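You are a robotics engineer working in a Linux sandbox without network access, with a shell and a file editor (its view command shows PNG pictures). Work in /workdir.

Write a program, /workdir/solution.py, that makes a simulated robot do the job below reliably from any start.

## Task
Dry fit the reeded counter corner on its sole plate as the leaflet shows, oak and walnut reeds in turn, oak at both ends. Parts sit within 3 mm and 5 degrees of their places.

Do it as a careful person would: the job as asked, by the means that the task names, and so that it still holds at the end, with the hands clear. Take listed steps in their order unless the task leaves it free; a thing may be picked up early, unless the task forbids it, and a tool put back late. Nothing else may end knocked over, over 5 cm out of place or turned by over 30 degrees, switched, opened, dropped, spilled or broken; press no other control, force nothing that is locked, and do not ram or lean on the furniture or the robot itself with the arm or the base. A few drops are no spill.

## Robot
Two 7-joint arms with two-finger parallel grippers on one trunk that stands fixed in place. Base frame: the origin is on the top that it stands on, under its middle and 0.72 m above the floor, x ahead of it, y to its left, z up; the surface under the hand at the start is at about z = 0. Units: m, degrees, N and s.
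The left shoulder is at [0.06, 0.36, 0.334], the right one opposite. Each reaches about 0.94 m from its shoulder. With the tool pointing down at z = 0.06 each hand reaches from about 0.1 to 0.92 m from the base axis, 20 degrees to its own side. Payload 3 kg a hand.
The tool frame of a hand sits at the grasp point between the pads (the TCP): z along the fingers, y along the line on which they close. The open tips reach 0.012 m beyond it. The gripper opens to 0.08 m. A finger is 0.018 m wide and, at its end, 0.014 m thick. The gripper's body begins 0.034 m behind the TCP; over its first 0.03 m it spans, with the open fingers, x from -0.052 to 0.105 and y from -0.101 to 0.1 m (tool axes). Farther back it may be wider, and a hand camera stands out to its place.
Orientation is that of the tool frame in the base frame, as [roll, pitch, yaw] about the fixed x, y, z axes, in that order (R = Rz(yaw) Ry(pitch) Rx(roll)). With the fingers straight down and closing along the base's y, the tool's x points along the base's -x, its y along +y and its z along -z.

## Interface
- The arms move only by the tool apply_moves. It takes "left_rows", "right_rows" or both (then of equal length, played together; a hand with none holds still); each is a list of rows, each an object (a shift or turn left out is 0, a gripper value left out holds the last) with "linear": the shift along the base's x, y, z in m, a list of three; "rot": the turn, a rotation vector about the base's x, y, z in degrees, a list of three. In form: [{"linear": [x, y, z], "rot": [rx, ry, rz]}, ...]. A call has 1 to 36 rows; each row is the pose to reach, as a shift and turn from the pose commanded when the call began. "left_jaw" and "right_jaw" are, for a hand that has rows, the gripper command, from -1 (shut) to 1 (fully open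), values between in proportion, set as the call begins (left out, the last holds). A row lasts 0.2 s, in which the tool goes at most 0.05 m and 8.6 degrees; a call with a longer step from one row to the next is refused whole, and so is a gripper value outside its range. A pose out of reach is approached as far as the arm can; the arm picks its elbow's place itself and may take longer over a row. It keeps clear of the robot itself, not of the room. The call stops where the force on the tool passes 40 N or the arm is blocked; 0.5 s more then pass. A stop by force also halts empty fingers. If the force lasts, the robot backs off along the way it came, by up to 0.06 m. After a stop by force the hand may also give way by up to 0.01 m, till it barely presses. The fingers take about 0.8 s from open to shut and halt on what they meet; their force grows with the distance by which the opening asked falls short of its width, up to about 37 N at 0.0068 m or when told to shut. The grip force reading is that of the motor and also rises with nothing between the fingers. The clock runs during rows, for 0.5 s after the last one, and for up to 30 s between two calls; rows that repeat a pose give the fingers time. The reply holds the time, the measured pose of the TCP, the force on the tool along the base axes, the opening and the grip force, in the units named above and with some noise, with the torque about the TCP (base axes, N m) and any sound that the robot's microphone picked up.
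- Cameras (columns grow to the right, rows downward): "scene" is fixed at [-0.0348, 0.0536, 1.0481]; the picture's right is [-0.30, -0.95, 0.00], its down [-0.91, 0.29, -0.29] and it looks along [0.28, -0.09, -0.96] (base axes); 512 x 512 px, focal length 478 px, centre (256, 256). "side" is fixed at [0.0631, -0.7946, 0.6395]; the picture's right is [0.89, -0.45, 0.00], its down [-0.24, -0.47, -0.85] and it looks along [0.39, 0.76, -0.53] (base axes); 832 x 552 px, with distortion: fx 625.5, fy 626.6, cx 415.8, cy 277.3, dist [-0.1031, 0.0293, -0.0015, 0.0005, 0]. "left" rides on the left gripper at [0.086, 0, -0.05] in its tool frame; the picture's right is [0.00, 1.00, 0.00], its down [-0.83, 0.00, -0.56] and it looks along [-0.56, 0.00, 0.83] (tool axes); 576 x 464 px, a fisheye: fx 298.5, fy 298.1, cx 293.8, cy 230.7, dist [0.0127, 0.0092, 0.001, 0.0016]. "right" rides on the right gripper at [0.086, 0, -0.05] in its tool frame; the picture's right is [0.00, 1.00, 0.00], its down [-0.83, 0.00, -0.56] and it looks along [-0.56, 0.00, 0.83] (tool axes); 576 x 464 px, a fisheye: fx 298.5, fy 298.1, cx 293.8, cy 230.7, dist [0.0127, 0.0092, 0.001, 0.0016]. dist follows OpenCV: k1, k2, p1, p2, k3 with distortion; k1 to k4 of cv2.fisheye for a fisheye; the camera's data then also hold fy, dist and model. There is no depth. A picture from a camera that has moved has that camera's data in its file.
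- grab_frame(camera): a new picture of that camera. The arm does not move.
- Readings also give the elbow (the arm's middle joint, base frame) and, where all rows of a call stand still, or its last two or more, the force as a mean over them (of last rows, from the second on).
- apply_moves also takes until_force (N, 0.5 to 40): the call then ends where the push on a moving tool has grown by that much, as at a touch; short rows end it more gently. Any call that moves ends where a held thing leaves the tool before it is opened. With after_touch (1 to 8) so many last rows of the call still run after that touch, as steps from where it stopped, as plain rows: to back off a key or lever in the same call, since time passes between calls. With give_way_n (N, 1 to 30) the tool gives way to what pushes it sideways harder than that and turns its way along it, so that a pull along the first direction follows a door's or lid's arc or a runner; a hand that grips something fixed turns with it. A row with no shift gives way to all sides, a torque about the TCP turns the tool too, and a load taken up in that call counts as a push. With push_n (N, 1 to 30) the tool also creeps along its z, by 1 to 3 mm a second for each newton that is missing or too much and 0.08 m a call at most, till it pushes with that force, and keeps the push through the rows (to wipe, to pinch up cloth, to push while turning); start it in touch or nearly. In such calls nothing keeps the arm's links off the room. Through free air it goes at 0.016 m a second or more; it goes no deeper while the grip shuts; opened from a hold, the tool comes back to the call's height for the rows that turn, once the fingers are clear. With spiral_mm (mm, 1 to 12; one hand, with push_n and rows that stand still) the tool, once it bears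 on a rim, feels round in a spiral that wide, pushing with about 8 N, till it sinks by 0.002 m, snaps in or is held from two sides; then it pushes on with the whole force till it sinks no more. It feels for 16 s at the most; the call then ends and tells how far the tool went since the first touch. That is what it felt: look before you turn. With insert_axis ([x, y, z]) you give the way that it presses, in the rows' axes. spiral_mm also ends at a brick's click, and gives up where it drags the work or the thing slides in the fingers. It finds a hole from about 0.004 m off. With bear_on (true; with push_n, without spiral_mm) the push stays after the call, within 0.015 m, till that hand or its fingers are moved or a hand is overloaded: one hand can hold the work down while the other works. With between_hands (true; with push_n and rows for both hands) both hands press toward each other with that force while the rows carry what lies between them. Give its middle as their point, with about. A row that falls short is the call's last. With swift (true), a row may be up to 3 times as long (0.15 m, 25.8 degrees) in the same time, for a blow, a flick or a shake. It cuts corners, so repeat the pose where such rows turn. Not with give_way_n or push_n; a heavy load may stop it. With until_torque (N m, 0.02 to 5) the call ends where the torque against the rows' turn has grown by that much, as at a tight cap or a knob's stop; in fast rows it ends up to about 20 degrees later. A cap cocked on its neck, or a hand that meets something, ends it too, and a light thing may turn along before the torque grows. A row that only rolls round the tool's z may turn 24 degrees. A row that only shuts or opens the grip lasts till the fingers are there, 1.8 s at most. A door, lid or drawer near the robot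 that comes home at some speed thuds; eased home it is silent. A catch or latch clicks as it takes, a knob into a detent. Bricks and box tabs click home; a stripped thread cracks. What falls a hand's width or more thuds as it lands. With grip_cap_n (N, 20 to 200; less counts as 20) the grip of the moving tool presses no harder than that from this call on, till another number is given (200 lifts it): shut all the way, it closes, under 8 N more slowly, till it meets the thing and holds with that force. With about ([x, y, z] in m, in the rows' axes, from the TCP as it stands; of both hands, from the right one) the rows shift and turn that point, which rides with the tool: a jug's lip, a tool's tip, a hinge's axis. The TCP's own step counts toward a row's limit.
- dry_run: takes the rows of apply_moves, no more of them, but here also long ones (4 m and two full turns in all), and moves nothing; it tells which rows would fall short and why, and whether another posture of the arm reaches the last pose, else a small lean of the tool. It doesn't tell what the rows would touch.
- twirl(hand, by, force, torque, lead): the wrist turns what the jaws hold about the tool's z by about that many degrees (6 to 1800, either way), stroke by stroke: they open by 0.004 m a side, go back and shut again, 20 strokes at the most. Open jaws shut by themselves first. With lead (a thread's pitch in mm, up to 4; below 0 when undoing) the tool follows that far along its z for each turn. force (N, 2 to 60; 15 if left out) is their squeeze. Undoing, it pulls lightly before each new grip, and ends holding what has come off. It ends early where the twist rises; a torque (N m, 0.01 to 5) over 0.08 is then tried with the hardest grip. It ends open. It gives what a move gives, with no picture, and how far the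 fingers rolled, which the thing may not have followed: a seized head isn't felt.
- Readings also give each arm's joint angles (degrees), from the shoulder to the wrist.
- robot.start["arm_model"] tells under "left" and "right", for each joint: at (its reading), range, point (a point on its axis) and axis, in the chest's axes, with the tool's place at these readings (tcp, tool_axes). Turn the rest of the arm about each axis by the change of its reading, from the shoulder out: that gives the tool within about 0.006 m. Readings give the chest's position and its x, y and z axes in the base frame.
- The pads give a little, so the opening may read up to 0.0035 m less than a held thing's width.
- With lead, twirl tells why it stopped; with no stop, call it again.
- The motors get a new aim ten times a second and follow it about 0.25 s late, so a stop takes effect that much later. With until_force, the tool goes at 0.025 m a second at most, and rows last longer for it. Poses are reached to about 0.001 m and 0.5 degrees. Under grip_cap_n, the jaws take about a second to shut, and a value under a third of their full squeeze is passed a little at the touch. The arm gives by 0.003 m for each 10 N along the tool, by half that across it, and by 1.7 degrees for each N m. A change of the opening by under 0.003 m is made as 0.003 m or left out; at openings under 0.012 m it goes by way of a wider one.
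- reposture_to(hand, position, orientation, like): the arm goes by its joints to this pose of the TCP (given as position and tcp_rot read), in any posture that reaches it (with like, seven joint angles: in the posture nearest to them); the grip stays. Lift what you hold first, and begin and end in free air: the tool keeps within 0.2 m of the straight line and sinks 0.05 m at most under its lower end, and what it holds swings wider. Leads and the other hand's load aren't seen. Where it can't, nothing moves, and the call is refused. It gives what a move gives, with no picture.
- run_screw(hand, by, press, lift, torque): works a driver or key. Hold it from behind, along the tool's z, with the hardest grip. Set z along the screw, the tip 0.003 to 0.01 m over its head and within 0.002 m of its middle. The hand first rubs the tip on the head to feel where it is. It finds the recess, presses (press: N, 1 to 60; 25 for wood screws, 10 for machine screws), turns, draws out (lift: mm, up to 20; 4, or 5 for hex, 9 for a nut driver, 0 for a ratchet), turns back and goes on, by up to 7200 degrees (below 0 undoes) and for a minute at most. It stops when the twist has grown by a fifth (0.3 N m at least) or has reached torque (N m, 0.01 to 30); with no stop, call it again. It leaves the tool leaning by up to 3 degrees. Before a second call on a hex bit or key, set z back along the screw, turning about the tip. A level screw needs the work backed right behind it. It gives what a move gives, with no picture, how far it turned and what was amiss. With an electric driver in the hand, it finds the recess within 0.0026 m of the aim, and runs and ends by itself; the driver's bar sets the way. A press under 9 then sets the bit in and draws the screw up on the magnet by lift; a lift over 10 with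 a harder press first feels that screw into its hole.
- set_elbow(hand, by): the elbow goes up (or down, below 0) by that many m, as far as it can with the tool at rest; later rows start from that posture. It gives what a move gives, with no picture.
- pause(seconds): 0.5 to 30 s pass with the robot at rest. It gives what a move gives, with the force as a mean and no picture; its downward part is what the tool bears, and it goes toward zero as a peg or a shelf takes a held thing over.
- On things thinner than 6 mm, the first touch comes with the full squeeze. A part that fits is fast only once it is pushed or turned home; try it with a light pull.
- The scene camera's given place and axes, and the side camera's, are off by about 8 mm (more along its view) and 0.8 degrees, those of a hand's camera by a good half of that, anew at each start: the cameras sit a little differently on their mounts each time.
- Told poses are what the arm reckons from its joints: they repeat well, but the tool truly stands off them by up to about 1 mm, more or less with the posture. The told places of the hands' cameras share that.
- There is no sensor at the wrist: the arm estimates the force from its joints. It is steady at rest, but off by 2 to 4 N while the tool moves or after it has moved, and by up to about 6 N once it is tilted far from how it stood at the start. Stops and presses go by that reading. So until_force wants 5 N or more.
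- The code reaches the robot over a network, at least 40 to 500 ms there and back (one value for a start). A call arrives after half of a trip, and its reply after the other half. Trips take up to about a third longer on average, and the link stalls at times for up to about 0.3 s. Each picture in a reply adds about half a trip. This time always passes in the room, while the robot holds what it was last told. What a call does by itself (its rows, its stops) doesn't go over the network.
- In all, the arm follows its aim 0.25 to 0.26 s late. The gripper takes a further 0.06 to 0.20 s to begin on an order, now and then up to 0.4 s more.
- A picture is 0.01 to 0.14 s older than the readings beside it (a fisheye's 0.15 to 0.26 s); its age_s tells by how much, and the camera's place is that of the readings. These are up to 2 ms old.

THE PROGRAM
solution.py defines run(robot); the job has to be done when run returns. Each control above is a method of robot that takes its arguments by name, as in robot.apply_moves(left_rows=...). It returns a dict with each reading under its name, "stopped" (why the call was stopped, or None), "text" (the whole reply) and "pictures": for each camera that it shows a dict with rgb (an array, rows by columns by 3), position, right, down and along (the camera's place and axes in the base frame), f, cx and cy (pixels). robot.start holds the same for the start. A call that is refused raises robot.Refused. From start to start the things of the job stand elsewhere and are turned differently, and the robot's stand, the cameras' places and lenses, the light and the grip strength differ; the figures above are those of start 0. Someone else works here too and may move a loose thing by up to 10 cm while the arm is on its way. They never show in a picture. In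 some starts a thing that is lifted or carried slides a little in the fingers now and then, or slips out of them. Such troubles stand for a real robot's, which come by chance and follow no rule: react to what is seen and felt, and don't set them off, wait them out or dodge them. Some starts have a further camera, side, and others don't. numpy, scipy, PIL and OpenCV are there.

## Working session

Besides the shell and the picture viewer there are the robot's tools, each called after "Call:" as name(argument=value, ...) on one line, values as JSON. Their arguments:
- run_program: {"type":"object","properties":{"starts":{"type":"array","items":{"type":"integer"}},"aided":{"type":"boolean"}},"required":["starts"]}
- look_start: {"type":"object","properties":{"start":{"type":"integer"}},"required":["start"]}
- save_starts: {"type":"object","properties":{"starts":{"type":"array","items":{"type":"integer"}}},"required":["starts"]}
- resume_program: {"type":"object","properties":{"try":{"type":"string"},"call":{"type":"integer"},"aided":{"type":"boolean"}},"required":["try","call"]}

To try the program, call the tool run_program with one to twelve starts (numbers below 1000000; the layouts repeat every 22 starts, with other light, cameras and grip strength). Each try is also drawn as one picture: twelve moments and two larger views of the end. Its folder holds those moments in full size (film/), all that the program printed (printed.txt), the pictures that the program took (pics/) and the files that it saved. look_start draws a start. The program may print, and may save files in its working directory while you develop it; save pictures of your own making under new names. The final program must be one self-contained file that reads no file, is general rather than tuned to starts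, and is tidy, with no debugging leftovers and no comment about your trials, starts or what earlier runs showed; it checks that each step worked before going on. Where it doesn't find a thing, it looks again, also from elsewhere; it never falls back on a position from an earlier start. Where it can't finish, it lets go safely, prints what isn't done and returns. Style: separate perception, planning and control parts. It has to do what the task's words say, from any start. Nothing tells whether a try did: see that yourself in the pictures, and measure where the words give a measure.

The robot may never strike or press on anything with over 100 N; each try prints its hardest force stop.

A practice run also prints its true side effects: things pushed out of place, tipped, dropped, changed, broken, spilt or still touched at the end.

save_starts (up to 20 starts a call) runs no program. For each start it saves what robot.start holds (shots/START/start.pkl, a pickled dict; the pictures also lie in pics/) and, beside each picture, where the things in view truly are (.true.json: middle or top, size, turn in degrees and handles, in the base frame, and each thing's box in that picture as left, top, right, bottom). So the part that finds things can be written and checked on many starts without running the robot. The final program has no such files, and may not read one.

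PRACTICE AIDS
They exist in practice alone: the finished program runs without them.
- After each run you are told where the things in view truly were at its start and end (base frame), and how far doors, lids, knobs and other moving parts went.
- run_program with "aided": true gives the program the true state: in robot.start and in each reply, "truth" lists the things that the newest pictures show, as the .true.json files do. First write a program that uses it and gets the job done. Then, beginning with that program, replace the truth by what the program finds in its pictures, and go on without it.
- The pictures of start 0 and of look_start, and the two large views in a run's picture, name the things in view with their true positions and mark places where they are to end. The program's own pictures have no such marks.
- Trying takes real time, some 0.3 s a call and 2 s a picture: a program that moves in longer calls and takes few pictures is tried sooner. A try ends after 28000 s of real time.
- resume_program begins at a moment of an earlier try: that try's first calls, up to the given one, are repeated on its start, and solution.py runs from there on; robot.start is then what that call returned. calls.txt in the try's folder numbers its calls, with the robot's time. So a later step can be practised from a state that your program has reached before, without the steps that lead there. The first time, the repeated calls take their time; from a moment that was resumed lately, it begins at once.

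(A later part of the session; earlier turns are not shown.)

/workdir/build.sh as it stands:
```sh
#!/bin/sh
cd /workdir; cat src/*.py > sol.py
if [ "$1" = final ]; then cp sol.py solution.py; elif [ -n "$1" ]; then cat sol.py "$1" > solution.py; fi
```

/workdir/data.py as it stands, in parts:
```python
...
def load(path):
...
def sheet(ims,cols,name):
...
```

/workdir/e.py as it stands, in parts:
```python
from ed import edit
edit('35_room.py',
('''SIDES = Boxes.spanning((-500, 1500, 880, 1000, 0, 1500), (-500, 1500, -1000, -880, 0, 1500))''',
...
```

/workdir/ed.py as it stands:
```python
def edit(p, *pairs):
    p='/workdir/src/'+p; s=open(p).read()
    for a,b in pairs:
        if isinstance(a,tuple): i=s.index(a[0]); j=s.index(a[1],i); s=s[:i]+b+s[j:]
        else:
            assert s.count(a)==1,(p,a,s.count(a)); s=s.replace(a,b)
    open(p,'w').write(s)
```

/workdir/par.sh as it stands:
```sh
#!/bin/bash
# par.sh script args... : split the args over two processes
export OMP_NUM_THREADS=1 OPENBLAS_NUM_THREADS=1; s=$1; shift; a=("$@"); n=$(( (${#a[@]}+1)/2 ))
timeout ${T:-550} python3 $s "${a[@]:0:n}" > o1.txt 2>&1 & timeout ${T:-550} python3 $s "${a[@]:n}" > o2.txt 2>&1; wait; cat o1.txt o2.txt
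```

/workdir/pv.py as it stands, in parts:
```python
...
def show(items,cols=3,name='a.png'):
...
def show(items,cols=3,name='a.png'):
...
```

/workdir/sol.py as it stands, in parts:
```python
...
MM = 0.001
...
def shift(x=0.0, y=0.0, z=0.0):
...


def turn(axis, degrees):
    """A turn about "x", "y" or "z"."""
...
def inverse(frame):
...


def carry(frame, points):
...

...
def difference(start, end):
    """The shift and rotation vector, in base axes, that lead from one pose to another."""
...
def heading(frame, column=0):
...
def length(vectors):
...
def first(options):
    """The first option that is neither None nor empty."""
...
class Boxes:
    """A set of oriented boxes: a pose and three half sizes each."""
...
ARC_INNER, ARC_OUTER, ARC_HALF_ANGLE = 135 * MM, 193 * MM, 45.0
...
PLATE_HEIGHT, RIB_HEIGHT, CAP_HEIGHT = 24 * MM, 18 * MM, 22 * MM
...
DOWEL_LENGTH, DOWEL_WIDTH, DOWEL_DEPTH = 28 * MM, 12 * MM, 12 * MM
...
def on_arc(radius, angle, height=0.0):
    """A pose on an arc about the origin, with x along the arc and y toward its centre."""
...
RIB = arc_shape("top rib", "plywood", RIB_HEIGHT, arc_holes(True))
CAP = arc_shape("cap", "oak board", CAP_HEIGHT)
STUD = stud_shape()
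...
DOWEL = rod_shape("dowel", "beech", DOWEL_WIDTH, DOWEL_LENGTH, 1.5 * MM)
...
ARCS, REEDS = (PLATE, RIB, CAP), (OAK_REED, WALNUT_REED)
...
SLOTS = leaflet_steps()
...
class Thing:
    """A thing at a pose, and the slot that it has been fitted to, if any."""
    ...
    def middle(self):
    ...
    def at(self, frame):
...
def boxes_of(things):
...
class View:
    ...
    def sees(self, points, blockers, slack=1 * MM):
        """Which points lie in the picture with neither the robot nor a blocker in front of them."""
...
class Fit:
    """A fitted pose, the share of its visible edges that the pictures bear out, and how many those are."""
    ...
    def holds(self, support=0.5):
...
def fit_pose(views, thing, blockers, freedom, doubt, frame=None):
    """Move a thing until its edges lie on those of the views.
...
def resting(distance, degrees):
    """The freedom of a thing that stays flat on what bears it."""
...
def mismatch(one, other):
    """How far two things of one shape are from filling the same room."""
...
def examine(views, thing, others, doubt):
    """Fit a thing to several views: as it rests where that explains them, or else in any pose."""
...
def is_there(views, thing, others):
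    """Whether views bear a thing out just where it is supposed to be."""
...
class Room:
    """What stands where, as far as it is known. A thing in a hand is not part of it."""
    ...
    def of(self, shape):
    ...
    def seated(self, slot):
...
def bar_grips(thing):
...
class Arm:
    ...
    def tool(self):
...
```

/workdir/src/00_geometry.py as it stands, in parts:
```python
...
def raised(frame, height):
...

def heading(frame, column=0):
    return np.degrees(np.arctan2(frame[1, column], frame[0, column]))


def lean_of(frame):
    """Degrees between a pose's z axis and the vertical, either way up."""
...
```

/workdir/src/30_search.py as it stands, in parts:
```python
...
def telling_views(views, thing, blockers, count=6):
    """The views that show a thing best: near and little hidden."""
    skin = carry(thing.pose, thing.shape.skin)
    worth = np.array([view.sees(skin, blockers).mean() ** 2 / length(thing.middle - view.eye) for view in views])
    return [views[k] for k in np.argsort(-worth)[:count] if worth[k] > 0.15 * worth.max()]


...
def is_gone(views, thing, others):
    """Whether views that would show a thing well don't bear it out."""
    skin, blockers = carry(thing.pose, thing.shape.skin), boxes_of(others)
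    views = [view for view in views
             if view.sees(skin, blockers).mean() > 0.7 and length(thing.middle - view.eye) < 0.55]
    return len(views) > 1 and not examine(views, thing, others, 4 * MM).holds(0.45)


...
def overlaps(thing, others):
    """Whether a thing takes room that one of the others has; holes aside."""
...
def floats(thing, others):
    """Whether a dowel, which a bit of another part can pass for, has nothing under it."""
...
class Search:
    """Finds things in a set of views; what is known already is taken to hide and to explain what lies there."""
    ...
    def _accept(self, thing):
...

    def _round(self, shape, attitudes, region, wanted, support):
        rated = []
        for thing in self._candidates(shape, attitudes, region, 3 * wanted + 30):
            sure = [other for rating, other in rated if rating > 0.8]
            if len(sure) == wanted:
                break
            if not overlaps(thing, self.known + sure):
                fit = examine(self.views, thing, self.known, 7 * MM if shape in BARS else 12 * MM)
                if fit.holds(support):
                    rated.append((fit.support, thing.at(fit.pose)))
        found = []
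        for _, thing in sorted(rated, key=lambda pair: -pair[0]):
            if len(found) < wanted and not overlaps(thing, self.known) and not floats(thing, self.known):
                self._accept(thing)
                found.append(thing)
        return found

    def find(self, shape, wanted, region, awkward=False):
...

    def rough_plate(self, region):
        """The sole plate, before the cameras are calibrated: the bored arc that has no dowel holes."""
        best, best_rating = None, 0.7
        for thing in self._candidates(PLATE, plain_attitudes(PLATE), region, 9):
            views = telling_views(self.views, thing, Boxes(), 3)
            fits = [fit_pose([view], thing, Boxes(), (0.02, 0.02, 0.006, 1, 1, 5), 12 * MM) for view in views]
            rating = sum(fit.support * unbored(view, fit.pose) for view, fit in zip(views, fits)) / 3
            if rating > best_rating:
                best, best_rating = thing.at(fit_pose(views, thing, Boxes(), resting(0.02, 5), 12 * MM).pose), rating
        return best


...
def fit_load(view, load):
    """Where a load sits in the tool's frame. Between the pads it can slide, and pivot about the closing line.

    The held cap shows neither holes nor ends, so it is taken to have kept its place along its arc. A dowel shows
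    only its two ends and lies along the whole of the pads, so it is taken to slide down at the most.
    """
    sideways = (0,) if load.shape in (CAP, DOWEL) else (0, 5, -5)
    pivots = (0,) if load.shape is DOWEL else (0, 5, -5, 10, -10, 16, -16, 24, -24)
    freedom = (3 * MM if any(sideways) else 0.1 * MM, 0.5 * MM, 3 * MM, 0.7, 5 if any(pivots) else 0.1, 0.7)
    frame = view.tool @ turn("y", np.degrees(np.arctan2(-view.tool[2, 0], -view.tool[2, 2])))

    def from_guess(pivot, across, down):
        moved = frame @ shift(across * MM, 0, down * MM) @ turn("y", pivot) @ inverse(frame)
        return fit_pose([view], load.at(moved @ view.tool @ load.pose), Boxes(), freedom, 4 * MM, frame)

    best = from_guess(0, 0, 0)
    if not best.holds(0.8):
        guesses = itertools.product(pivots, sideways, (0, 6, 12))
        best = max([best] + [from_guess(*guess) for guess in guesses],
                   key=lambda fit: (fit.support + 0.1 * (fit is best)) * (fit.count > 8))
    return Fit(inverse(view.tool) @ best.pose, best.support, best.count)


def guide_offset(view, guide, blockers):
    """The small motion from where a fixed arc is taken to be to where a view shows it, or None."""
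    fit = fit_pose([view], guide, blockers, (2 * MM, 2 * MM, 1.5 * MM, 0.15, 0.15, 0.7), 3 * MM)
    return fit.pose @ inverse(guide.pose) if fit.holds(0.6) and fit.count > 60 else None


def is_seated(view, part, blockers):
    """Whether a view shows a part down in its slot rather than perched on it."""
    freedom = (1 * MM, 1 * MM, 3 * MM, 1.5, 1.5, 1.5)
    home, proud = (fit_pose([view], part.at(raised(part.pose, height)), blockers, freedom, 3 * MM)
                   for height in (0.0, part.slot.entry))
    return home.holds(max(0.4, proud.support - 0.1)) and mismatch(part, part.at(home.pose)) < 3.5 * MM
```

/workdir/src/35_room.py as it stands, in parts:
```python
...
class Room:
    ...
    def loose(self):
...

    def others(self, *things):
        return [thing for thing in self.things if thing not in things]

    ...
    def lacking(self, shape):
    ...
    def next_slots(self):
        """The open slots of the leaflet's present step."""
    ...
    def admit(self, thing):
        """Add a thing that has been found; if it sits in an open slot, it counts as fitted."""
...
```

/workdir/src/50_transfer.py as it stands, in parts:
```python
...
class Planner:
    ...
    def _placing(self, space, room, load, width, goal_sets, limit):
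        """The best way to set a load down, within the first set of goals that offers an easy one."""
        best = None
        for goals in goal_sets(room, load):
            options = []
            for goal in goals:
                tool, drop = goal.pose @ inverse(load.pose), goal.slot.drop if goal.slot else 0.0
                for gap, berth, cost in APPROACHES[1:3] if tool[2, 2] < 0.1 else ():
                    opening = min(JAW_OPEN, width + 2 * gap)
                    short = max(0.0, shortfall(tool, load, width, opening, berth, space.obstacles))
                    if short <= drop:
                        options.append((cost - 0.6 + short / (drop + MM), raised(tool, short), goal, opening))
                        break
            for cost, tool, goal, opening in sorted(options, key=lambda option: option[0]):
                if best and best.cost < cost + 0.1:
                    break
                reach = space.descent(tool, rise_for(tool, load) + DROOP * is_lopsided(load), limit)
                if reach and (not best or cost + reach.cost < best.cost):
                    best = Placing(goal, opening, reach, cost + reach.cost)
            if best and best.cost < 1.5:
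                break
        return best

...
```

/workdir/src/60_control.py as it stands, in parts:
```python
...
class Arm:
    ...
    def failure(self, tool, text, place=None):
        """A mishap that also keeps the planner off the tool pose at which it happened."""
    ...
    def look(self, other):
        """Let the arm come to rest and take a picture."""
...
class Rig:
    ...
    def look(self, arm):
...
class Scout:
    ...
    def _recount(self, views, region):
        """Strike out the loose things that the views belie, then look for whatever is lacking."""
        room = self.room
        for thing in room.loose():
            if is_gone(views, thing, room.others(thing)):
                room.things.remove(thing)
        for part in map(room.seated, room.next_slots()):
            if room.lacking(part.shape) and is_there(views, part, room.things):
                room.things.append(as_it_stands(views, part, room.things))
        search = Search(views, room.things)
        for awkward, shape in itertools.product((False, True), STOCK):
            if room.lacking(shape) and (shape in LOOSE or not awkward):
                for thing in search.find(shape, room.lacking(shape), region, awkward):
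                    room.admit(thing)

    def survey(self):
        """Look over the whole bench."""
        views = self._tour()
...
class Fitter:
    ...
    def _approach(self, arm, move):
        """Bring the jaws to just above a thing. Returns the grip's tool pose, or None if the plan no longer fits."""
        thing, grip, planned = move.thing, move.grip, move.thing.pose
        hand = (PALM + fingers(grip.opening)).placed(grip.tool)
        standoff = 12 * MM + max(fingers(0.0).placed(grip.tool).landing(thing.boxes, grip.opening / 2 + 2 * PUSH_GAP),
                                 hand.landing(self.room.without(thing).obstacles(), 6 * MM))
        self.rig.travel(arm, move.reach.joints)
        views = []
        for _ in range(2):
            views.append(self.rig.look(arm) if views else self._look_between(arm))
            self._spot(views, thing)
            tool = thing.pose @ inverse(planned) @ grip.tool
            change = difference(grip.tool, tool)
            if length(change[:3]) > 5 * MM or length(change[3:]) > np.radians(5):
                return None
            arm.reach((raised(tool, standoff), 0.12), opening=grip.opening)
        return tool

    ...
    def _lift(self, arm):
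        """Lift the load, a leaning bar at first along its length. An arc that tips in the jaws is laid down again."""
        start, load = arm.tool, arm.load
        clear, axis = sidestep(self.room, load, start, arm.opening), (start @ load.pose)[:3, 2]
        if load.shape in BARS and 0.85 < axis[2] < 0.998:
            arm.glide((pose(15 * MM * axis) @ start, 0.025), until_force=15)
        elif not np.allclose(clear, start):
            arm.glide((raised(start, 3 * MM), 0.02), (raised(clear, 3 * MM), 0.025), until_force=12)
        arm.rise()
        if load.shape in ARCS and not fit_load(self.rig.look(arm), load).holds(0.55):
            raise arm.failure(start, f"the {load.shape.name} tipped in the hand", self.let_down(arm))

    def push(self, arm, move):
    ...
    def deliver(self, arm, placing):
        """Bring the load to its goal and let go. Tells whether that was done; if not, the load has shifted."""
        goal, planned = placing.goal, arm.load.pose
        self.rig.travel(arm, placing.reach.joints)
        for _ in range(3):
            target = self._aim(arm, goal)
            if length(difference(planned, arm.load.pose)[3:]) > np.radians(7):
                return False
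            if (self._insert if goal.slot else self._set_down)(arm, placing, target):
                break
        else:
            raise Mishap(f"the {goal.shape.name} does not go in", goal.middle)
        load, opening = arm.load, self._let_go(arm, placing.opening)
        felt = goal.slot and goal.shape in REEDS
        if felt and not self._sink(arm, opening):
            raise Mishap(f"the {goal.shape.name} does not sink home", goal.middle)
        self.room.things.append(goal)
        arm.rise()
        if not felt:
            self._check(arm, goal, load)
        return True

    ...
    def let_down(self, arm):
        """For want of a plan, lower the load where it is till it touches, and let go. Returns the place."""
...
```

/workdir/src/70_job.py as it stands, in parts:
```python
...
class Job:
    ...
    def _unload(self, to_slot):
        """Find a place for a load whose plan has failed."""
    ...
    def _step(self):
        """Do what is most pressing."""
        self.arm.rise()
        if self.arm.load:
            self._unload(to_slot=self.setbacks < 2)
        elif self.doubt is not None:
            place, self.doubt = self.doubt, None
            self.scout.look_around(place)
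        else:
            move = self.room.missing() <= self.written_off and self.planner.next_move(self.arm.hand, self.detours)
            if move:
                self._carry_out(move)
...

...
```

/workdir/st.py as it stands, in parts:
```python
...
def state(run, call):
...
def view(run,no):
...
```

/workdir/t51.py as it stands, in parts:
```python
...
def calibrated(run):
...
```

```bash
cd /workdir; export OMP_NUM_THREADS=1; cat > t57.py <<'E'
from t51 import *
import st
def both(v,load):
    frame = v.tool @ turn("y", np.degrees(np.arctan2(-v.tool[2, 0], -v.tool[2, 2]))); out=[]
    for piv in (5,1,0.3):
        f=fit_pose([v],load.at(v.tool@load.pose),Boxes(),(3*MM,.5*MM,3*MM,.7,piv,.7),4*MM,frame)
        d=difference(v.tool@load.pose,f.pose); foot=carry(f.pose,np.array([0,0,-.051]))-carry(v.tool@load.pose,np.array([0,0,-.051]))
        out.append('%.2f piv %.1f foot %s'%(f.support,np.degrees(d[3:]@v.tool[:3,1]),(foot@frame[:3,:3]/MM).round(1)))
    return ' | '.join(out)
for run,n in (('025_start56',38),('024_start34',33),('025_start55',29),('031_start71',54),('017_start8',24)):
    v=st.view(run,n); print(run,both(v,v.load))
    if n==38:
        g=[g for g in bar_grips(Thing(STUD,shift(z=.02)@turn('y',90))) if mismatch(g.load,v.load)<2.5*MM]; g=min(g,key=lambda g:length(difference(g.load.pose,v.load.pose))); load=g.load; print(both(v,load))
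V,plate=calibrated('032_start78')
for n in (171,206,241,278,313,348,354,389,424,429): print(n,both(V(n,0.017),load))
E
python3 t57.py; grep -n -A14 "load v38" runs/025_start56/log.txt | cut -c1-110
```

```text
025_start56 0.69 piv -2.9 foot [-4.5 -0.2 -1. ] | 0.76 piv 0.3 foot [-0.  -0.4 -1. ] | 0.75 piv 0.1 foot [-0.3 -0.4 -1. ]
0.69 piv -2.9 foot [-4.5 -0.2 -1. ] | 0.76 piv 0.3 foot [-0.  -0.4 -1. ] | 0.75 piv 0.1 foot [-0.3 -0.4 -1. ]
024_start34 0.80 piv -0.1 foot [-1.3 -0.1 -0.3] | 0.80 piv -0.1 foot [-1.3 -0.1 -0.2] | 0.80 piv -0.0 foot [-1.2 -0.1 -0.2]
025_start55 0.76 piv 0.2 foot [ 0.1  0.6 -0.9] | 0.76 piv 0.2 foot [ 0.1  0.6 -0.9] | 0.76 piv 0.1 foot [ 0.   0.6 -0.8]
031_start71 0.76 piv 0.0 foot [-1.  -0.  -0.2] | 0.76 piv 0.1 foot [-1.  -0.1 -0.2] | 0.76 piv 0.0 foot [-1.1 -0.1 -0.2]
017_start8 0.69 piv -0.2 foot [-1.1  0.4  0.6] | 0.69 piv -0.1 foot [-1.1  0.4  0.6] | 0.68 piv -0.0 foot [-1.   0.4  0.6]
[np.float64(1.0), np.float64(1.0)]
171 0.71 piv -4.1 foot [-6.4 -0.2 -2.3] | 0.75 piv -0.2 foot [-0.9 -0.3 -1.9] | 0.75 piv -0.1 foot [-0.7 -0.3 -1.9]
206 0.72 piv -2.8 foot [-4.8 -0.1 -2.3] | 0.65 piv -1.0 foot [-2.2  0.1 -2.2] | 0.75 piv 0.2 foot [-0.7  0.3 -2.5]
241 0.73 piv -1.7 foot [-3.4 -0.  -2.9] | 0.75 piv -1.2 foot [-2.7 -0.  -2.9] | 0.65 piv -0.0 foot [-1.   0.1 -2.9]
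278 0.69 piv 0.4 foot [-0.5  0.  -3.4] | 0.69 piv 0.4 foot [-0.7  0.1 -3.4] | 0.69 piv 0.1 foot [-1.   0.  -3.5]
313 0.66 piv 2.1 foot [ 1.7 -0.1 -3.8] | 0.64 piv 1.5 foot [ 0.8 -0.1 -4. ] | 0.51 piv 0.2 foot [-1.3  0.1 -4.5]
348 0.45 piv -2.6 foot [-5.4  0.1 -5.1] | 0.49 piv 0.4 foot [-1.2 -0.  -4.6] | 0.48 piv 0.0 foot [-1.8 -0.  -4.7]
354 0.56 piv -17.5 foot [-24.4   0.4 -11.1] | 0.57 piv 0.3 foot [-1.2  0.  -4.3] | 0.53 piv 0.0 foot [-1.6 -0.2 -4.3]
389 0.62 piv -18.2 foot [-26.5   1.6 -12.5] | 0.41 piv -13.0 foot [-18.8   1.  -11.1] | 0.43 piv 0.0 foot [-1.7  0.6  3.7]
424 0.53 piv -17.7 foot [-24.5   0.9 -13.9] | 0.41 piv 0.6 foot [-0.8  1.5 -2.1] | 0.39 piv 0.0 foot [-1.6  1.4 -2.2]
429 0.47 piv -11.3 foot [-14.1   0.8 -13.8] | 0.42 piv 0.4 foot [ 1.2  0.5 -6.5] | 0.43 piv 0.0 foot [ 0.7  0.4 -6.6]
38:[173 1089s]   load v38 [ 0.43  0.04 -1.13  0.16 -2.86  0.08] sup 0.69 n 75
39-[173 1089s]   guide [-0.25 -0.41  0.74 -0.04  0.04  0.14]
40-[176 1106s]    move right F [2.8 3.3 1.2] w 17.5 z 97.4 stop: stopped in row 6 (right hand): the force on t
41-[178 1112s]    move right F [ 2.4  3.9 -0.1] w 17.5 z 97.2 stop: stopped in row 4 (right hand): the force o
42-[180 1120s]    move right F [ 2.9  4.2 -0.5] w 17.5 z 97.3 stop: stopped in row 6 (right hand): the force o
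43-[182 1128s]    move right F [ 3.9  4.4 -1.2] w 17.5 z 97.5 stop: stopped in row 6 (right hand): the force o
44-[184 1136s]    move right F [ 3.1  3.1 -1.4] w 17.5 z 97.4 stop: stopped in row 6 (right hand): the force o
45-[186 1143s]    move right F [ 2.9  3.8 -0.8] w 17.5 z 97.2 stop: stopped in row 6 (right hand): the force o
46-[188 1150s]    move right F [ 2.7  4.3 -0.8] w 17.5 z 97.2 stop: stopped in row 5 (right hand): the force o
47-[190 1157s]    move right F [ 3.3  4.2 -1.9] w 17.5 z 97.7 stop: stopped in row 6 (right hand): the force o
48-[192 1164s]    move right F [2.6 3.3 1. ] w 17.5 z 97.4 stop: stopped in row 5 (right hand): the force on t
49-[194 1171s]    move right F [ 3.2  4.6 -1.5] w 17.5 z 91.5 stop: None 
50-[195 1175s]    move right F [3.3 2.6 8.6] w 17.5 z 82.3 stop: None 
51-[199 1189s]   seat v39 True
52-[199 1189s] PLAN 0s left stud [ 258.47 -291.42   51.  ] -> slot2 cost 0.0/0.0/0.0 lean 0 open 38
```

```bash
cd /workdir; export OMP_NUM_THREADS=1; python3 - <<'E'
from ed import edit
edit('30_search.py',
(('    The held cap shows neither','def guide_offset'),'''    The held cap shows neither holes nor ends, so it is taken to have kept its place along its arc. A dowel shows
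    only its two ends and lies along the whole of the pads, so it is taken to slide down at the most. A bar seen
    from its end hardly shows a pivot, so a fit with little of it is tried first.
    """
    sideways = (0,) if load.shape in (CAP, DOWEL) else (0, 5, -5)
    pivots = (0,) if load.shape is DOWEL else (0, 5, -5, 10, -10, 16, -16, 24, -24)
    frame = view.tool @ turn("y", np.degrees(np.arctan2(-view.tool[2, 0], -view.tool[2, 2])))

    def from_guess(pivot, across, down, play=5):
        freedom = (3 * MM if any(sideways) else 0.1 * MM, 0.5 * MM, 3 * MM, 0.7, play if any(pivots) else 0.1, 0.7)
        moved = frame @ shift(across * MM, 0, down * MM) @ turn("y", pivot) @ inverse(frame)
        return fit_pose([view], load.at(moved @ view.tool @ load.pose), Boxes(), freedom, 4 * MM, frame)

    def better(fit, rivals, lead):
        return max([fit] + rivals, key=lambda one: (one.support + lead * (one is fit)) * (one.count > 8))

    best = better(from_guess(0, 0, 0, play=1), [from_guess(0, 0, 0)], 0.05)
    if not best.holds(0.8):
        best = better(best, [from_guess(*guess) for guess in itertools.product(pivots, sideways, (0, 6, 12))], 0.1)
    return Fit(inverse(view.tool) @ best.pose, best.support, best.count)


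'''),
('''    return home.holds(max(0.4, proud.support - 0.1)) and mismatch(part, part.at(home.pose)) < 3.5 * MM
''','''    least = max(0.6 if part.shape is DOWEL else 0.4, proud.support - 0.1)
    return home.holds(least) and mismatch(part, part.at(home.pose)) < 3.5 * MM
'''),
('''    """Whether views that would show a thing well don't bear it out."""
    skin, blockers = carry(thing.pose, thing.shape.skin), boxes_of(others)
    views = [view for view in views
             if view.sees(skin, blockers).mean() > 0.7 and length(thing.middle - view.eye) < 0.55]
''','''    """Whether views that would show a thing well don't bear it out. A fitted part shows less of itself."""
    skin, blockers = carry(thing.pose, thing.shape.skin), boxes_of(others)
    share, near = (0.4, 0.32) if thing.slot else (0.7, 0.55)
    views = [view for view in views
             if view.sees(skin, blockers).mean() > share and length(thing.middle - view.eye) < near]
'''),
('''        found = []
        for _, thing in sorted(rated, key=lambda pair: -pair[0]):
            if len(found) < wanted and not overlaps(thing, self.known) and not floats(thing, self.known):
                self._accept(thing)
                found.append(thing)
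        return found
''','''        return self._best_of(rated, wanted)
'''),
('''    def _round(self, shape''','''    def _best_of(self, rated, wanted):
        """Accept the best rated things that have room where they are."""
        found = []
        for _, thing in sorted(rated, key=lambda pair: -pair[0]):
            if len(found) < wanted and not overlaps(thing, self.known) and not floats(thing, self.known):
                self._accept(thing)
                found.append(thing)
        return found

    def _round(self, shape'''),
('''    def rough_plate(self, region):''','''    def dowels_on(self, rib, wanted):
        """Up to so many dowels that lie on the rib. Their colour is too like its, so only their edges tell."""
        views, blockers, rated = sorted(self.views, key=lambda view: length(rib.middle - view.eye))[:4], Boxes(), []
        for radius, angle in itertools.product(np.linspace(ARC_INNER + 6 * MM, ARC_OUTER - 6 * MM, 7), range(-42, 43, 3)):
            for bearing in range(15 * (angle % 2), 180, 30):
                place = on_arc(radius, angle, RIB_HEIGHT + DOWEL_WIDTH / 2) @ turn("z", bearing) @ turn("x", 90)
                fit = fit_pose(views[:1], Thing(DOWEL, rib.pose @ place), blockers, resting(5 * MM, 15), 5 * MM)
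                if fit.holds(0.45):
                    fit = fit_pose(views, Thing(DOWEL, fit.pose), blockers, resting(3 * MM, 8), 3 * MM)
                    rated += [(fit.support, Thing(DOWEL, fit.pose))] * int(fit.holds(0.62))
        return self._best_of(rated, wanted)

    def rough_plate(self, region):'''))
E
./build.sh; cat > t58.py <<'E'
from t51 import *
V,plate=calibrated('032_start83'); room=Room([plate],True)
room.things+= [room.seated(s) for s in SLOTS if s.shape not in (DOWEL,CAP)]
D=[room.seated(s) for s in SLOTS if s.shape is DOWEL]
for ns in ((1589,1592,1595,1598),(1592,1595,1598),(1589,1595,1598),(1589,1598)):
    views=[V(n,0.08) for n in ns]
    print([round(length(D[1].middle-v.eye),2) for v in views],[is_gone(views,d,room.things+[e for e in D if e is not d]) for d in D])
    t0=time.time()
    for u in Search(views,room.things+D[1:2]).dowels_on(room.of(RIB)[0],3): print(u.middle.round(3),round(heading(u.pose,2))%180)
    print(time.time()-t0)
E
python3 t58.py
```

```text
[np.float64(0.26), np.float64(0.24), np.float64(0.26), np.float64(0.26)] [True, False, True]
[ 0.254 -0.269  0.118] 113
[ 0.263 -0.112  0.118] 93
56.37199783325195
[np.float64(0.24), np.float64(0.26), np.float64(0.26)] [True, False, True]
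[ 0.254 -0.269  0.118] 113
[ 0.262 -0.112  0.118] 94
51.588754653930664
[np.float64(0.26), np.float64(0.26), np.float64(0.26)] [True, False, True]
[ 0.254 -0.269  0.118] 113
[ 0.263 -0.112  0.118] 90
60.72681474685669
[np.float64(0.26), np.float64(0.26)] [True, False, True]
[ 0.263 -0.112  0.118] 91
[ 0.254 -0.269  0.118] 113
48.18169569969177
```

```bash
cd /workdir; export OMP_NUM_THREADS=1; python3 - <<'E'
from ed import edit
edit('30_search.py',
(('    def dowels_on(self','    def rough_plate'),'''    def dowels_on(self, rib, wanted):
        """Up to so many dowels that lie on the rib. Their colour is too like its own, so only their edges tell."""
        views = telling_views([view for view in self.views if length(rib.middle - view.eye) < 0.45], rib, Boxes(), 4)
        radii, rated = np.linspace(ARC_INNER + DOWEL_WIDTH / 2, ARC_OUTER - DOWEL_WIDTH / 2, 7), []
        for radius, angle, bearing in itertools.product(radii, range(-42, 43, 3), range(0, 180, 30)):
            place = on_arc(radius, angle, RIB_HEIGHT + DOWEL_WIDTH / 2) @ turn("z", bearing + 15 * angle)
            guess = Thing(DOWEL, rib.pose @ place @ turn("x", 90))
            fit = fit_pose(views[:1], guess, Boxes(), resting(5 * MM, 15), 5 * MM)
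            if len(views) > 1 and fit.holds(0.45):
                fit = fit_pose(views, guess.at(fit.pose), Boxes(), resting(3 * MM, 8), 3 * MM)
                rated.append((fit.support, guess.at(fit.pose)))
        return self._best_of([pair for pair in rated if pair[0] > 0.62], wanted)

'''),
('if worth[k] > 0.15 * worth.max()]','if worth[k] > 0.15 * worth.max()]'))
edit('35_room.py',
('''    def others(self, *things):''','''    def bare_dowels(self):
        """The fitted dowels, while the cap is known to lie loose."""
        return [dowel for dowel in self.of(DOWEL) if dowel.slot and any(cap in self.loose() for cap in self.of(CAP))]

    def others(self, *things):'''))
edit('50_transfer.py',
('''                        options.append((cost - 0.6 + short / (drop + MM), raised(tool, short), goal, opening))
''','''                        cost += short / (drop + MM) + (load.shape is DOWEL) * max(0.0, lean_of(tool) - 45) / 15
                        options.append((cost - 0.6, raised(tool, short), goal, opening))
'''))
edit('60_control.py',
('''Strike out the loose things that the views belie,''','''Strike out the things that the views belie,'''),
('''        for thing in room.loose():
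            if is_gone''','''        for thing in room.loose() + room.bare_dowels():
            if is_gone'''),
('''                    room.admit(thing)
''','''                    room.admit(thing)
        if room.lacking(DOWEL) and any(slot.shape is DOWEL for slot in room.next_slots()):
            room.things += search.dowels_on(room.of(RIB)[0], room.lacking(DOWEL))
'''),
('''        if load.shape in ARCS and not fit_load(self.rig.look(arm), load).holds(0.55):
            raise arm.failure(start, f"the {load.shape.name} tipped in the hand", self.let_down(arm))
''','''        if load.shape in ARCS:
            fit = fit_load(self.rig.look(arm), load)
            if not fit.holds(0.55) or degrees_between(load.pose, fit.pose) > 12:
                raise arm.failure(start, f"the {load.shape.name} tipped in the hand", self.let_down(arm))
'''),
('length(difference(planned, arm.load.pose)[3:]) > np.radians(7)','degrees_between(planned, arm.load.pose) > 7'),
('''            change = difference(grip.tool, tool)
            if length(change[:3]) > 5 * MM or length(change[3:]) > np.radians(5):
''','''            if length((tool - grip.tool)[:3, 3]) > 5 * MM or degrees_between(grip.tool, tool) > 5:
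'''))
edit('00_geometry.py',
('''def heading(frame, column=0):''','''def degrees_between(start, end):
    return np.degrees(length(difference(start, end)[3:]))


def heading(frame, column=0):'''))
edit('70_job.py',
('self._unload(to_slot=self.setbacks < 2)','self._unload(to_slot=self.setbacks < (1 if self.arm.load.shape in ARCS else 2))'))
E
./build.sh; grep -n "^def difference" -A5 src/00_geometry.py; grep -n "^def lean_of" -A4 src/00_geometry.py; sed -i 's/for ns in .*/for ns in ((1589,1592,1595,1598),(1592,1595,1598)):/' t58.py; python3 t58.py > o1.txt 2>&1 &
cat > t59.py <<'E'
from st import *
import re
for run,call in (('024_start33',533),('024_start33',765),('024_start33',810)):
    job=state(run,call); room=job.room
    vs=[]
    for f in sorted(glob.glob(f'runs/{run}/view*.pkl')):
        n=int(f[-7:-4]); c=pickle.load(open(f,'rb'))['call']
        if call-45<c<=call: vs.append(view(run,n))
    rib=room.of(RIB)[0]; t0=time.time()
    print(run,call,len(vs),sorted(round(length(rib.middle-v.eye),2) for v in vs)[:5],[(u.middle.round(3),round(heading(u.pose,2))) for u in Search(vs,room.things).dowels_on(rib,2)],[(d.middle.round(3),is_gone(vs,d,room.others(d))) for d in room.of(DOWEL) if d.slot],round(time.time()-t0),flush=True)
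    best=sorted(vs,key=lambda v:length(rib.middle-v.eye))[:2]
sheet([np.uint8(v.image.clip(0,255)) for v in best],2,'a.png')
E
python3 t59.py; wait; cat o1.txt
```

```text
72:def difference(start, end):
73-    """The shift and rotation vector, in base axes, that lead from one pose to another."""
74-    spin = cv2.Rodrigues(end[:3, :3] @ start[:3, :3].T)[0][:, 0]
75-    return np.r_[end[:3, 3] - start[:3, 3], spin]
76-
77-
98:def lean_of(frame):
99-    """Degrees between a pose's z axis and the vertical, either way up."""
100-    return np.degrees(np.arccos(min(1.0, abs(frame[2, 2]))))
101-
102-
024_start33 533 14 [np.float64(0.27), np.float64(0.28), np.float64(0.29), np.float64(0.33), np.float64(0.37)] [] [(array([0.293, 0.113, 0.114]), False)] 73
024_start33 765 13 [np.float64(0.26), np.float64(0.27), np.float64(0.32), np.float64(0.38), np.float64(0.39)] [(array([0.261, 0.073, 0.118]), 129)] [(array([0.293, 0.113, 0.114]), False)] 70
024_start33 810 12 [np.float64(0.33), np.float64(0.39), np.float64(0.41), np.float64(0.45), np.float64(0.5)] [(array([0.262, 0.073, 0.118]), 128)] [(array([0.293, 0.113, 0.114]), False)] 61
[np.float64(0.26), np.float64(0.24), np.float64(0.26), np.float64(0.26)] [True, False, True]
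[ 0.254 -0.269  0.118] 113
[ 0.262 -0.112  0.118] 93
70.03929162025452
[np.float64(0.24), np.float64(0.26), np.float64(0.26)] [True, False, True]
[ 0.254 -0.269  0.118] 113
[ 0.262 -0.112  0.118] 94
65.18726181983948
```

View /workdir/v/a.png

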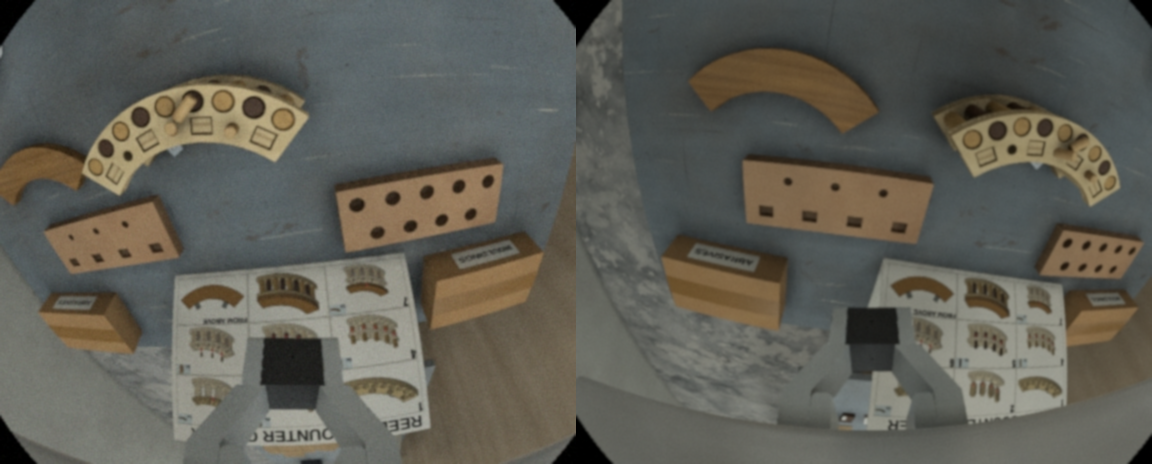

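```bash
cd /workdir; export OMP_NUM_THREADS=1; cat > t60.py <<'E'
from st import *
for run,call,span in (('024_start33',493,13),('024_start33',533,40),('024_start33',723,12),('024_start33',765,42)):
    job=state(run,call); room=job.room
    vs=[]
    for f in sorted(glob.glob(f'runs/{run}/view*.pkl')):
        n=int(f[-7:-4]); c=pickle.load(open(f,'rb'))['call']
        if call-span<c<=call: vs.append(view(run,n))
    print(call,len(vs))
    for part in map(room.seated,room.next_slots()):
        out=[]
        for z in (0,4,8,12):
            g=part.at(raised(part.pose,z*MM)); B=boxes_of(room.things)
            f=fit_pose(telling_views(vs,g,B,4),g,B,(2*MM,2*MM,3*MM,6,6,1),3*MM); u=g.at(f.pose)
            out.append('%.2f %s l%d'%(f.support,((u.middle-part.middle)/MM).round(1),lean_of(u.pose)))
        print('  ',part.middle.round(3),is_there(vs,part,room.things),' | '.join(out))
E
python3 t60.py
```

```text
493 4
   [0.28  0.051 0.114] False 0.52 [ 0.5 -0.1 -4. ] l0 | 0.40 [ 0.8 -0.3  5.5] l0 | 0.37 [-0.4 -0.2  6. ] l6 | 0.54 [-1.4 -0.3 10.1] l9
   [ 0.293 -0.011  0.114] False 0.33 [-0.4  0.1  1.6] l6 | 0.33 [-0.3 -0.1  1.8] l5 | 0.35 [-0.2 -1.   4.9] l4 | 0.44 [-0.3 -0.3 10.8] l0
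533 12
   [0.28  0.051 0.114] False 0.50 [0.5 0.7 3.1] l8 | 0.49 [0.4 0.7 3.8] l7 | 0.49 [0.4 0.6 4.4] l7 | 0.49 [-0.7  0.3 11.1] l4
   [ 0.293 -0.011  0.114] False 0.40 [-1.4  1.7 -0.4] l5 | 0.27 [-0.4 -0.1  3.6] l2 | 0.27 [ 0.1 -0.8  4.6] l2 | 0.43 [-2.2  1.2 11.2] l8
723 4
   [0.28  0.051 0.114] False 0.35 [ 0.5 -0.1 -0.9] l3 | 0.34 [0.2 0.  0.2] l4 | 0.46 [-0.2 -0.8  9.8] l6 | 0.45 [-0.2 -0.9  9.9] l7
   [ 0.293 -0.011  0.114] False 0.33 [0.6 0.8 1.7] l5 | 0.33 [0.7 0.7 1.9] l5 | 0.32 [ 0.5 -0.5  5. ] l5 | 0.43 [ 1.   0.  11.4] l1
765 12
   [0.28  0.051 0.114] False 0.36 [-1.7  1.1  2.6] l6 | 0.37 [-1.7  0.8  5.7] l6 | 0.26 [-0.1 -0.4  7.7] l3 | 0.30 [0.6 0.1 9.2] l4
   [ 0.293 -0.011  0.114] False 0.48 [-0.1 -0.8 -2.5] l3 | 0.36 [-0.1  0.2 -1.2] l1 | 0.45 [-1.2 -1.  10. ] l6 | 0.38 [ 0.   0.3 11.1] l1
```

```bash
cd /workdir; python3 -c "
from pv import *
show([('032_start85',n) for n in (409,412,430,433,459,473,494,503,530,557,572,596)],4)"; sed -n 409,596p runs/032_start85/calls.txt | awk '{printf "%s:%s%s ",$1,int($2),substr($4,1,1)}'; cat runs/032_start85/printed.txt | head -20
```

```text
409:945g 410:948a 411:949p 412:949g 413:952a 414:955r 415:958r 416:962r 417:964p 418:964g 419:968r 420:969p 421:970g 422:974r 423:975p 424:976g 425:978r 426:980p 427:980g 428:1001r 429:1003p 430:1003g 431:1006a 432:1007p 433:1007g 434:1009a 435:1011a 436:1016a 437:1017a 438:1020a 439:1023a 440:1024p 441:1024g 442:1027r 443:1028p 444:1029g 445:1032r 446:1034p 447:1034g 448:1038r 449:1040p 450:1040g 451:1042r 452:1044p 453:1044g 454:1078r 455:1079p 456:1079g 457:1082a 458:1083p 459:1084g 460:1085a 461:1087a 462:1089a 463:1091a 464:1094a 465:1096a 466:1098p 467:1098g 468:1117r 469:1119p 470:1119g 471:1121a 472:1123p 473:1123g 474:1125a 475:1127a 476:1130a 477:1133a 478:1134p 479:1135g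 480:1138r 481:1140a 482:1141p 483:1141g 484:1145a 485:1148a 486:1150a 487:1151p 488:1152g 489:1168r 490:1169p 491:1169g 492:1172a 493:1174p 494:1174g 495:1176a 496:1178a 497:1181a 498:1198r 499:1199p 500:1199g 501:1202a 502:1203p 503:1204g 504:1206a 505:1208a 506:1211a 507:1213a 508:1236a 509:1238a 510:1241a 511:1245a 512:1249r 513:1251p 514:1251g 515:1255r 516:1256p 517:1257g 518:1261r 519:1262p 520:1263g 521:1266r 522:1267p 523:1267g 524:1289r 525:1292a 526:1294p 527:1294g 528:1296a 529:1298p 530:1298g 531:1300a 532:1302a 533:1305a 534:1307a 535:1324a 536:1326a 537:1329a 538:1333a 539:1337r 540:1338p 541:1339g 542:1343r 543:1344p 544:1344g 545:1349r 546:1350p 547:1350g 548:1353r 549:1355p 550:1355g 551:1391r 552:1394a 553:1396p 554:1396g 555:1399a 556:1401p 557:1401g 558:1403a 559:1405a 560:1407a 561:1409a 562:1411a 563:1414a 564:1415p 565:1416g 566:1430r 567:1434r 568:1436p 569:1436g 570:1439a 571:1440p 572:1441g 573:1442a 574:1445a 575:1448a 576:1450a 577:1452a 578:1457r 579:1458p 580:1458g 581:1462r 582:1464p 583:1464g 584:1468r 585:1470p 586:1470g 587:1472r 588:1474p 589:1474g 590:1506r 591:1509a 592:1510p 593:1511g 594:1513a 595:1515p 596:1515g Setback: the dowel slipped out of the left hand.
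Setback: the stud slipped out of the left hand.
Setback: the stud is not where it was.
Setback: the stud is not where it was.
Setback: the right hand fell short.
Setback: the right hand fell short.
Setback: the right arm finds no way.
Setback: the right arm finds no way.
Setback: the right arm finds no way.
Setback: the right arm finds no way.
Setback: the right arm finds no way.
Setback: the right arm finds no way.
Setback: the right arm finds no way.
Setback: the right arm finds no way.
Setback: the right arm finds no way.
Setback: the stud slipped out of the right hand.
Setback: the oak reed slipped out of the right hand.
The corner is dry fitted.
```

View /workdir/v/a.png

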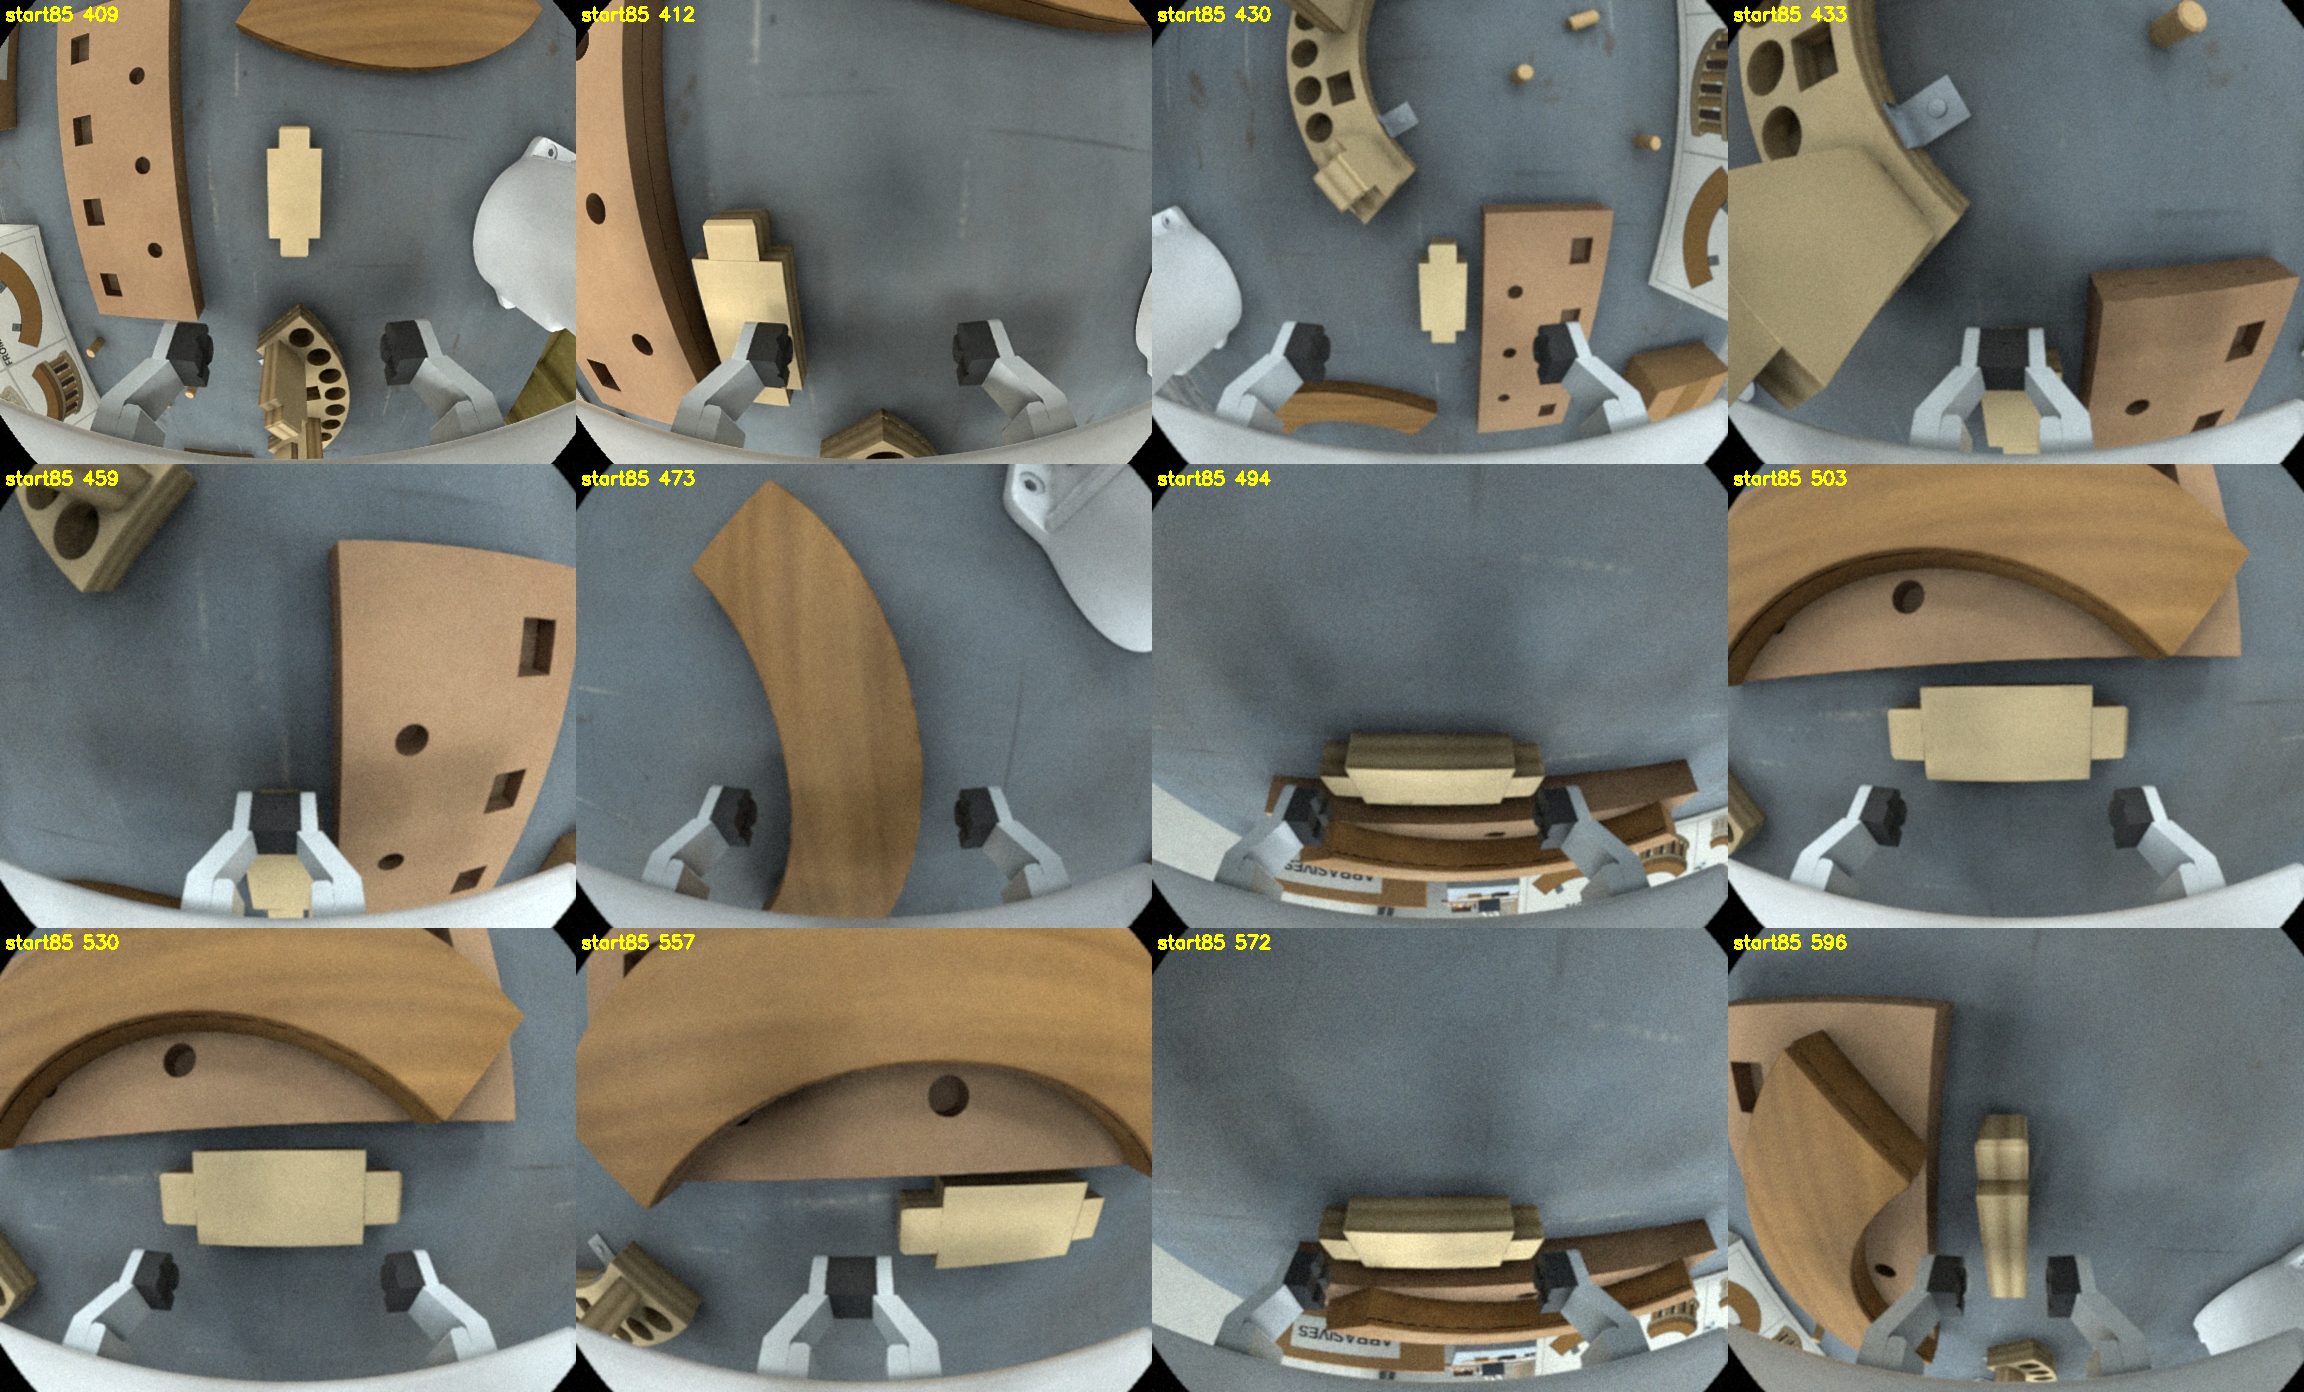

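```bash
cd /workdir; export OMP_NUM_THREADS=1; cat > t61.py <<'E'
from st import *
import re
for run in sys.argv[1:]:
  calls=sorted(int(f.split('state')[-1][:-4]) for f in glob.glob(f'runs/{run}/state*.pkl'))
  rec=[int(m[1]) for m in re.finditer(r'\[(\d+) \d+s\] RECOUNT',open(f'runs/{run}/log.txt').read())]
  meta=None
  for call in rec:
    if call not in calls: continue
    room=state(run,call).room
    if not any(d.slot for d in room.of(DOWEL)): continue
    meta=meta or {int(f[-7:-4]):pickle.load(open(f,'rb'))['call'] for f in glob.glob(f'runs/{run}/view*.pkl')}
    vs=[view(run,n) for n,c in sorted(meta.items()) if call-13<c<=call]
    out=[]
    for s in SLOTS:
        if s.shape is not DOWEL: continue
        d=first(t for t in room.things if t.slot is s); have=d is not None; d=d or room.seated(s); o=room.others(d)
        near=[v for v in vs if v.sees(carry(d.pose,d.shape.skin),boxes_of(o)).mean()>0.4 and length(d.middle-v.eye)<0.32]
        if near: f=examine(near,d,o,4*MM); out.append('%s %d %.2f'%('SEATED' if have else 'open',len(near),f.support))
    print(run,call,out,flush=True)
E
T=300 ./par.sh t61.py $(ls -d runs/017_* runs/02[45]_* runs/031_* | cut -d/ -f2); python3 - <<'E'
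from st import *
sheet([np.uint8(view('024_start33',n).image.clip(0,255)) for n in (78,83,84,85)],2,'a.png')
E
```

```text
017_start4 554 ['open 4 0.51', 'open 3 0.30', 'SEATED 2 0.68']
017_start4 619 []
017_start4 660 ['SEATED 1 0.76']
017_start4 704 []
017_start4 747 []
017_start8 533 ['SEATED 1 0.80', 'SEATED 2 0.84']
024_start32 526 ['SEATED 2 0.81']
024_start33 493 ['SEATED 4 0.78', 'open 4 0.66', 'open 4 0.28']
024_start33 533 []
024_start33 723 ['SEATED 4 0.82', 'open 4 0.32', 'open 4 0.29']
024_start33 765 ['open 1 0.51', 'open 1 0.80']
024_start33 810 []
024_start34 508 []
024_start34 529 []
024_start34 550 []
024_start34 571 []
024_start43 504 []
024_start43 545 ['SEATED 1 0.86', 'open 1 0.98']
024_start43 589 []
024_start43 631 []
025_start55 598 []
025_start55 640 ['SEATED 1 0.41', 'open 1 0.00']
```

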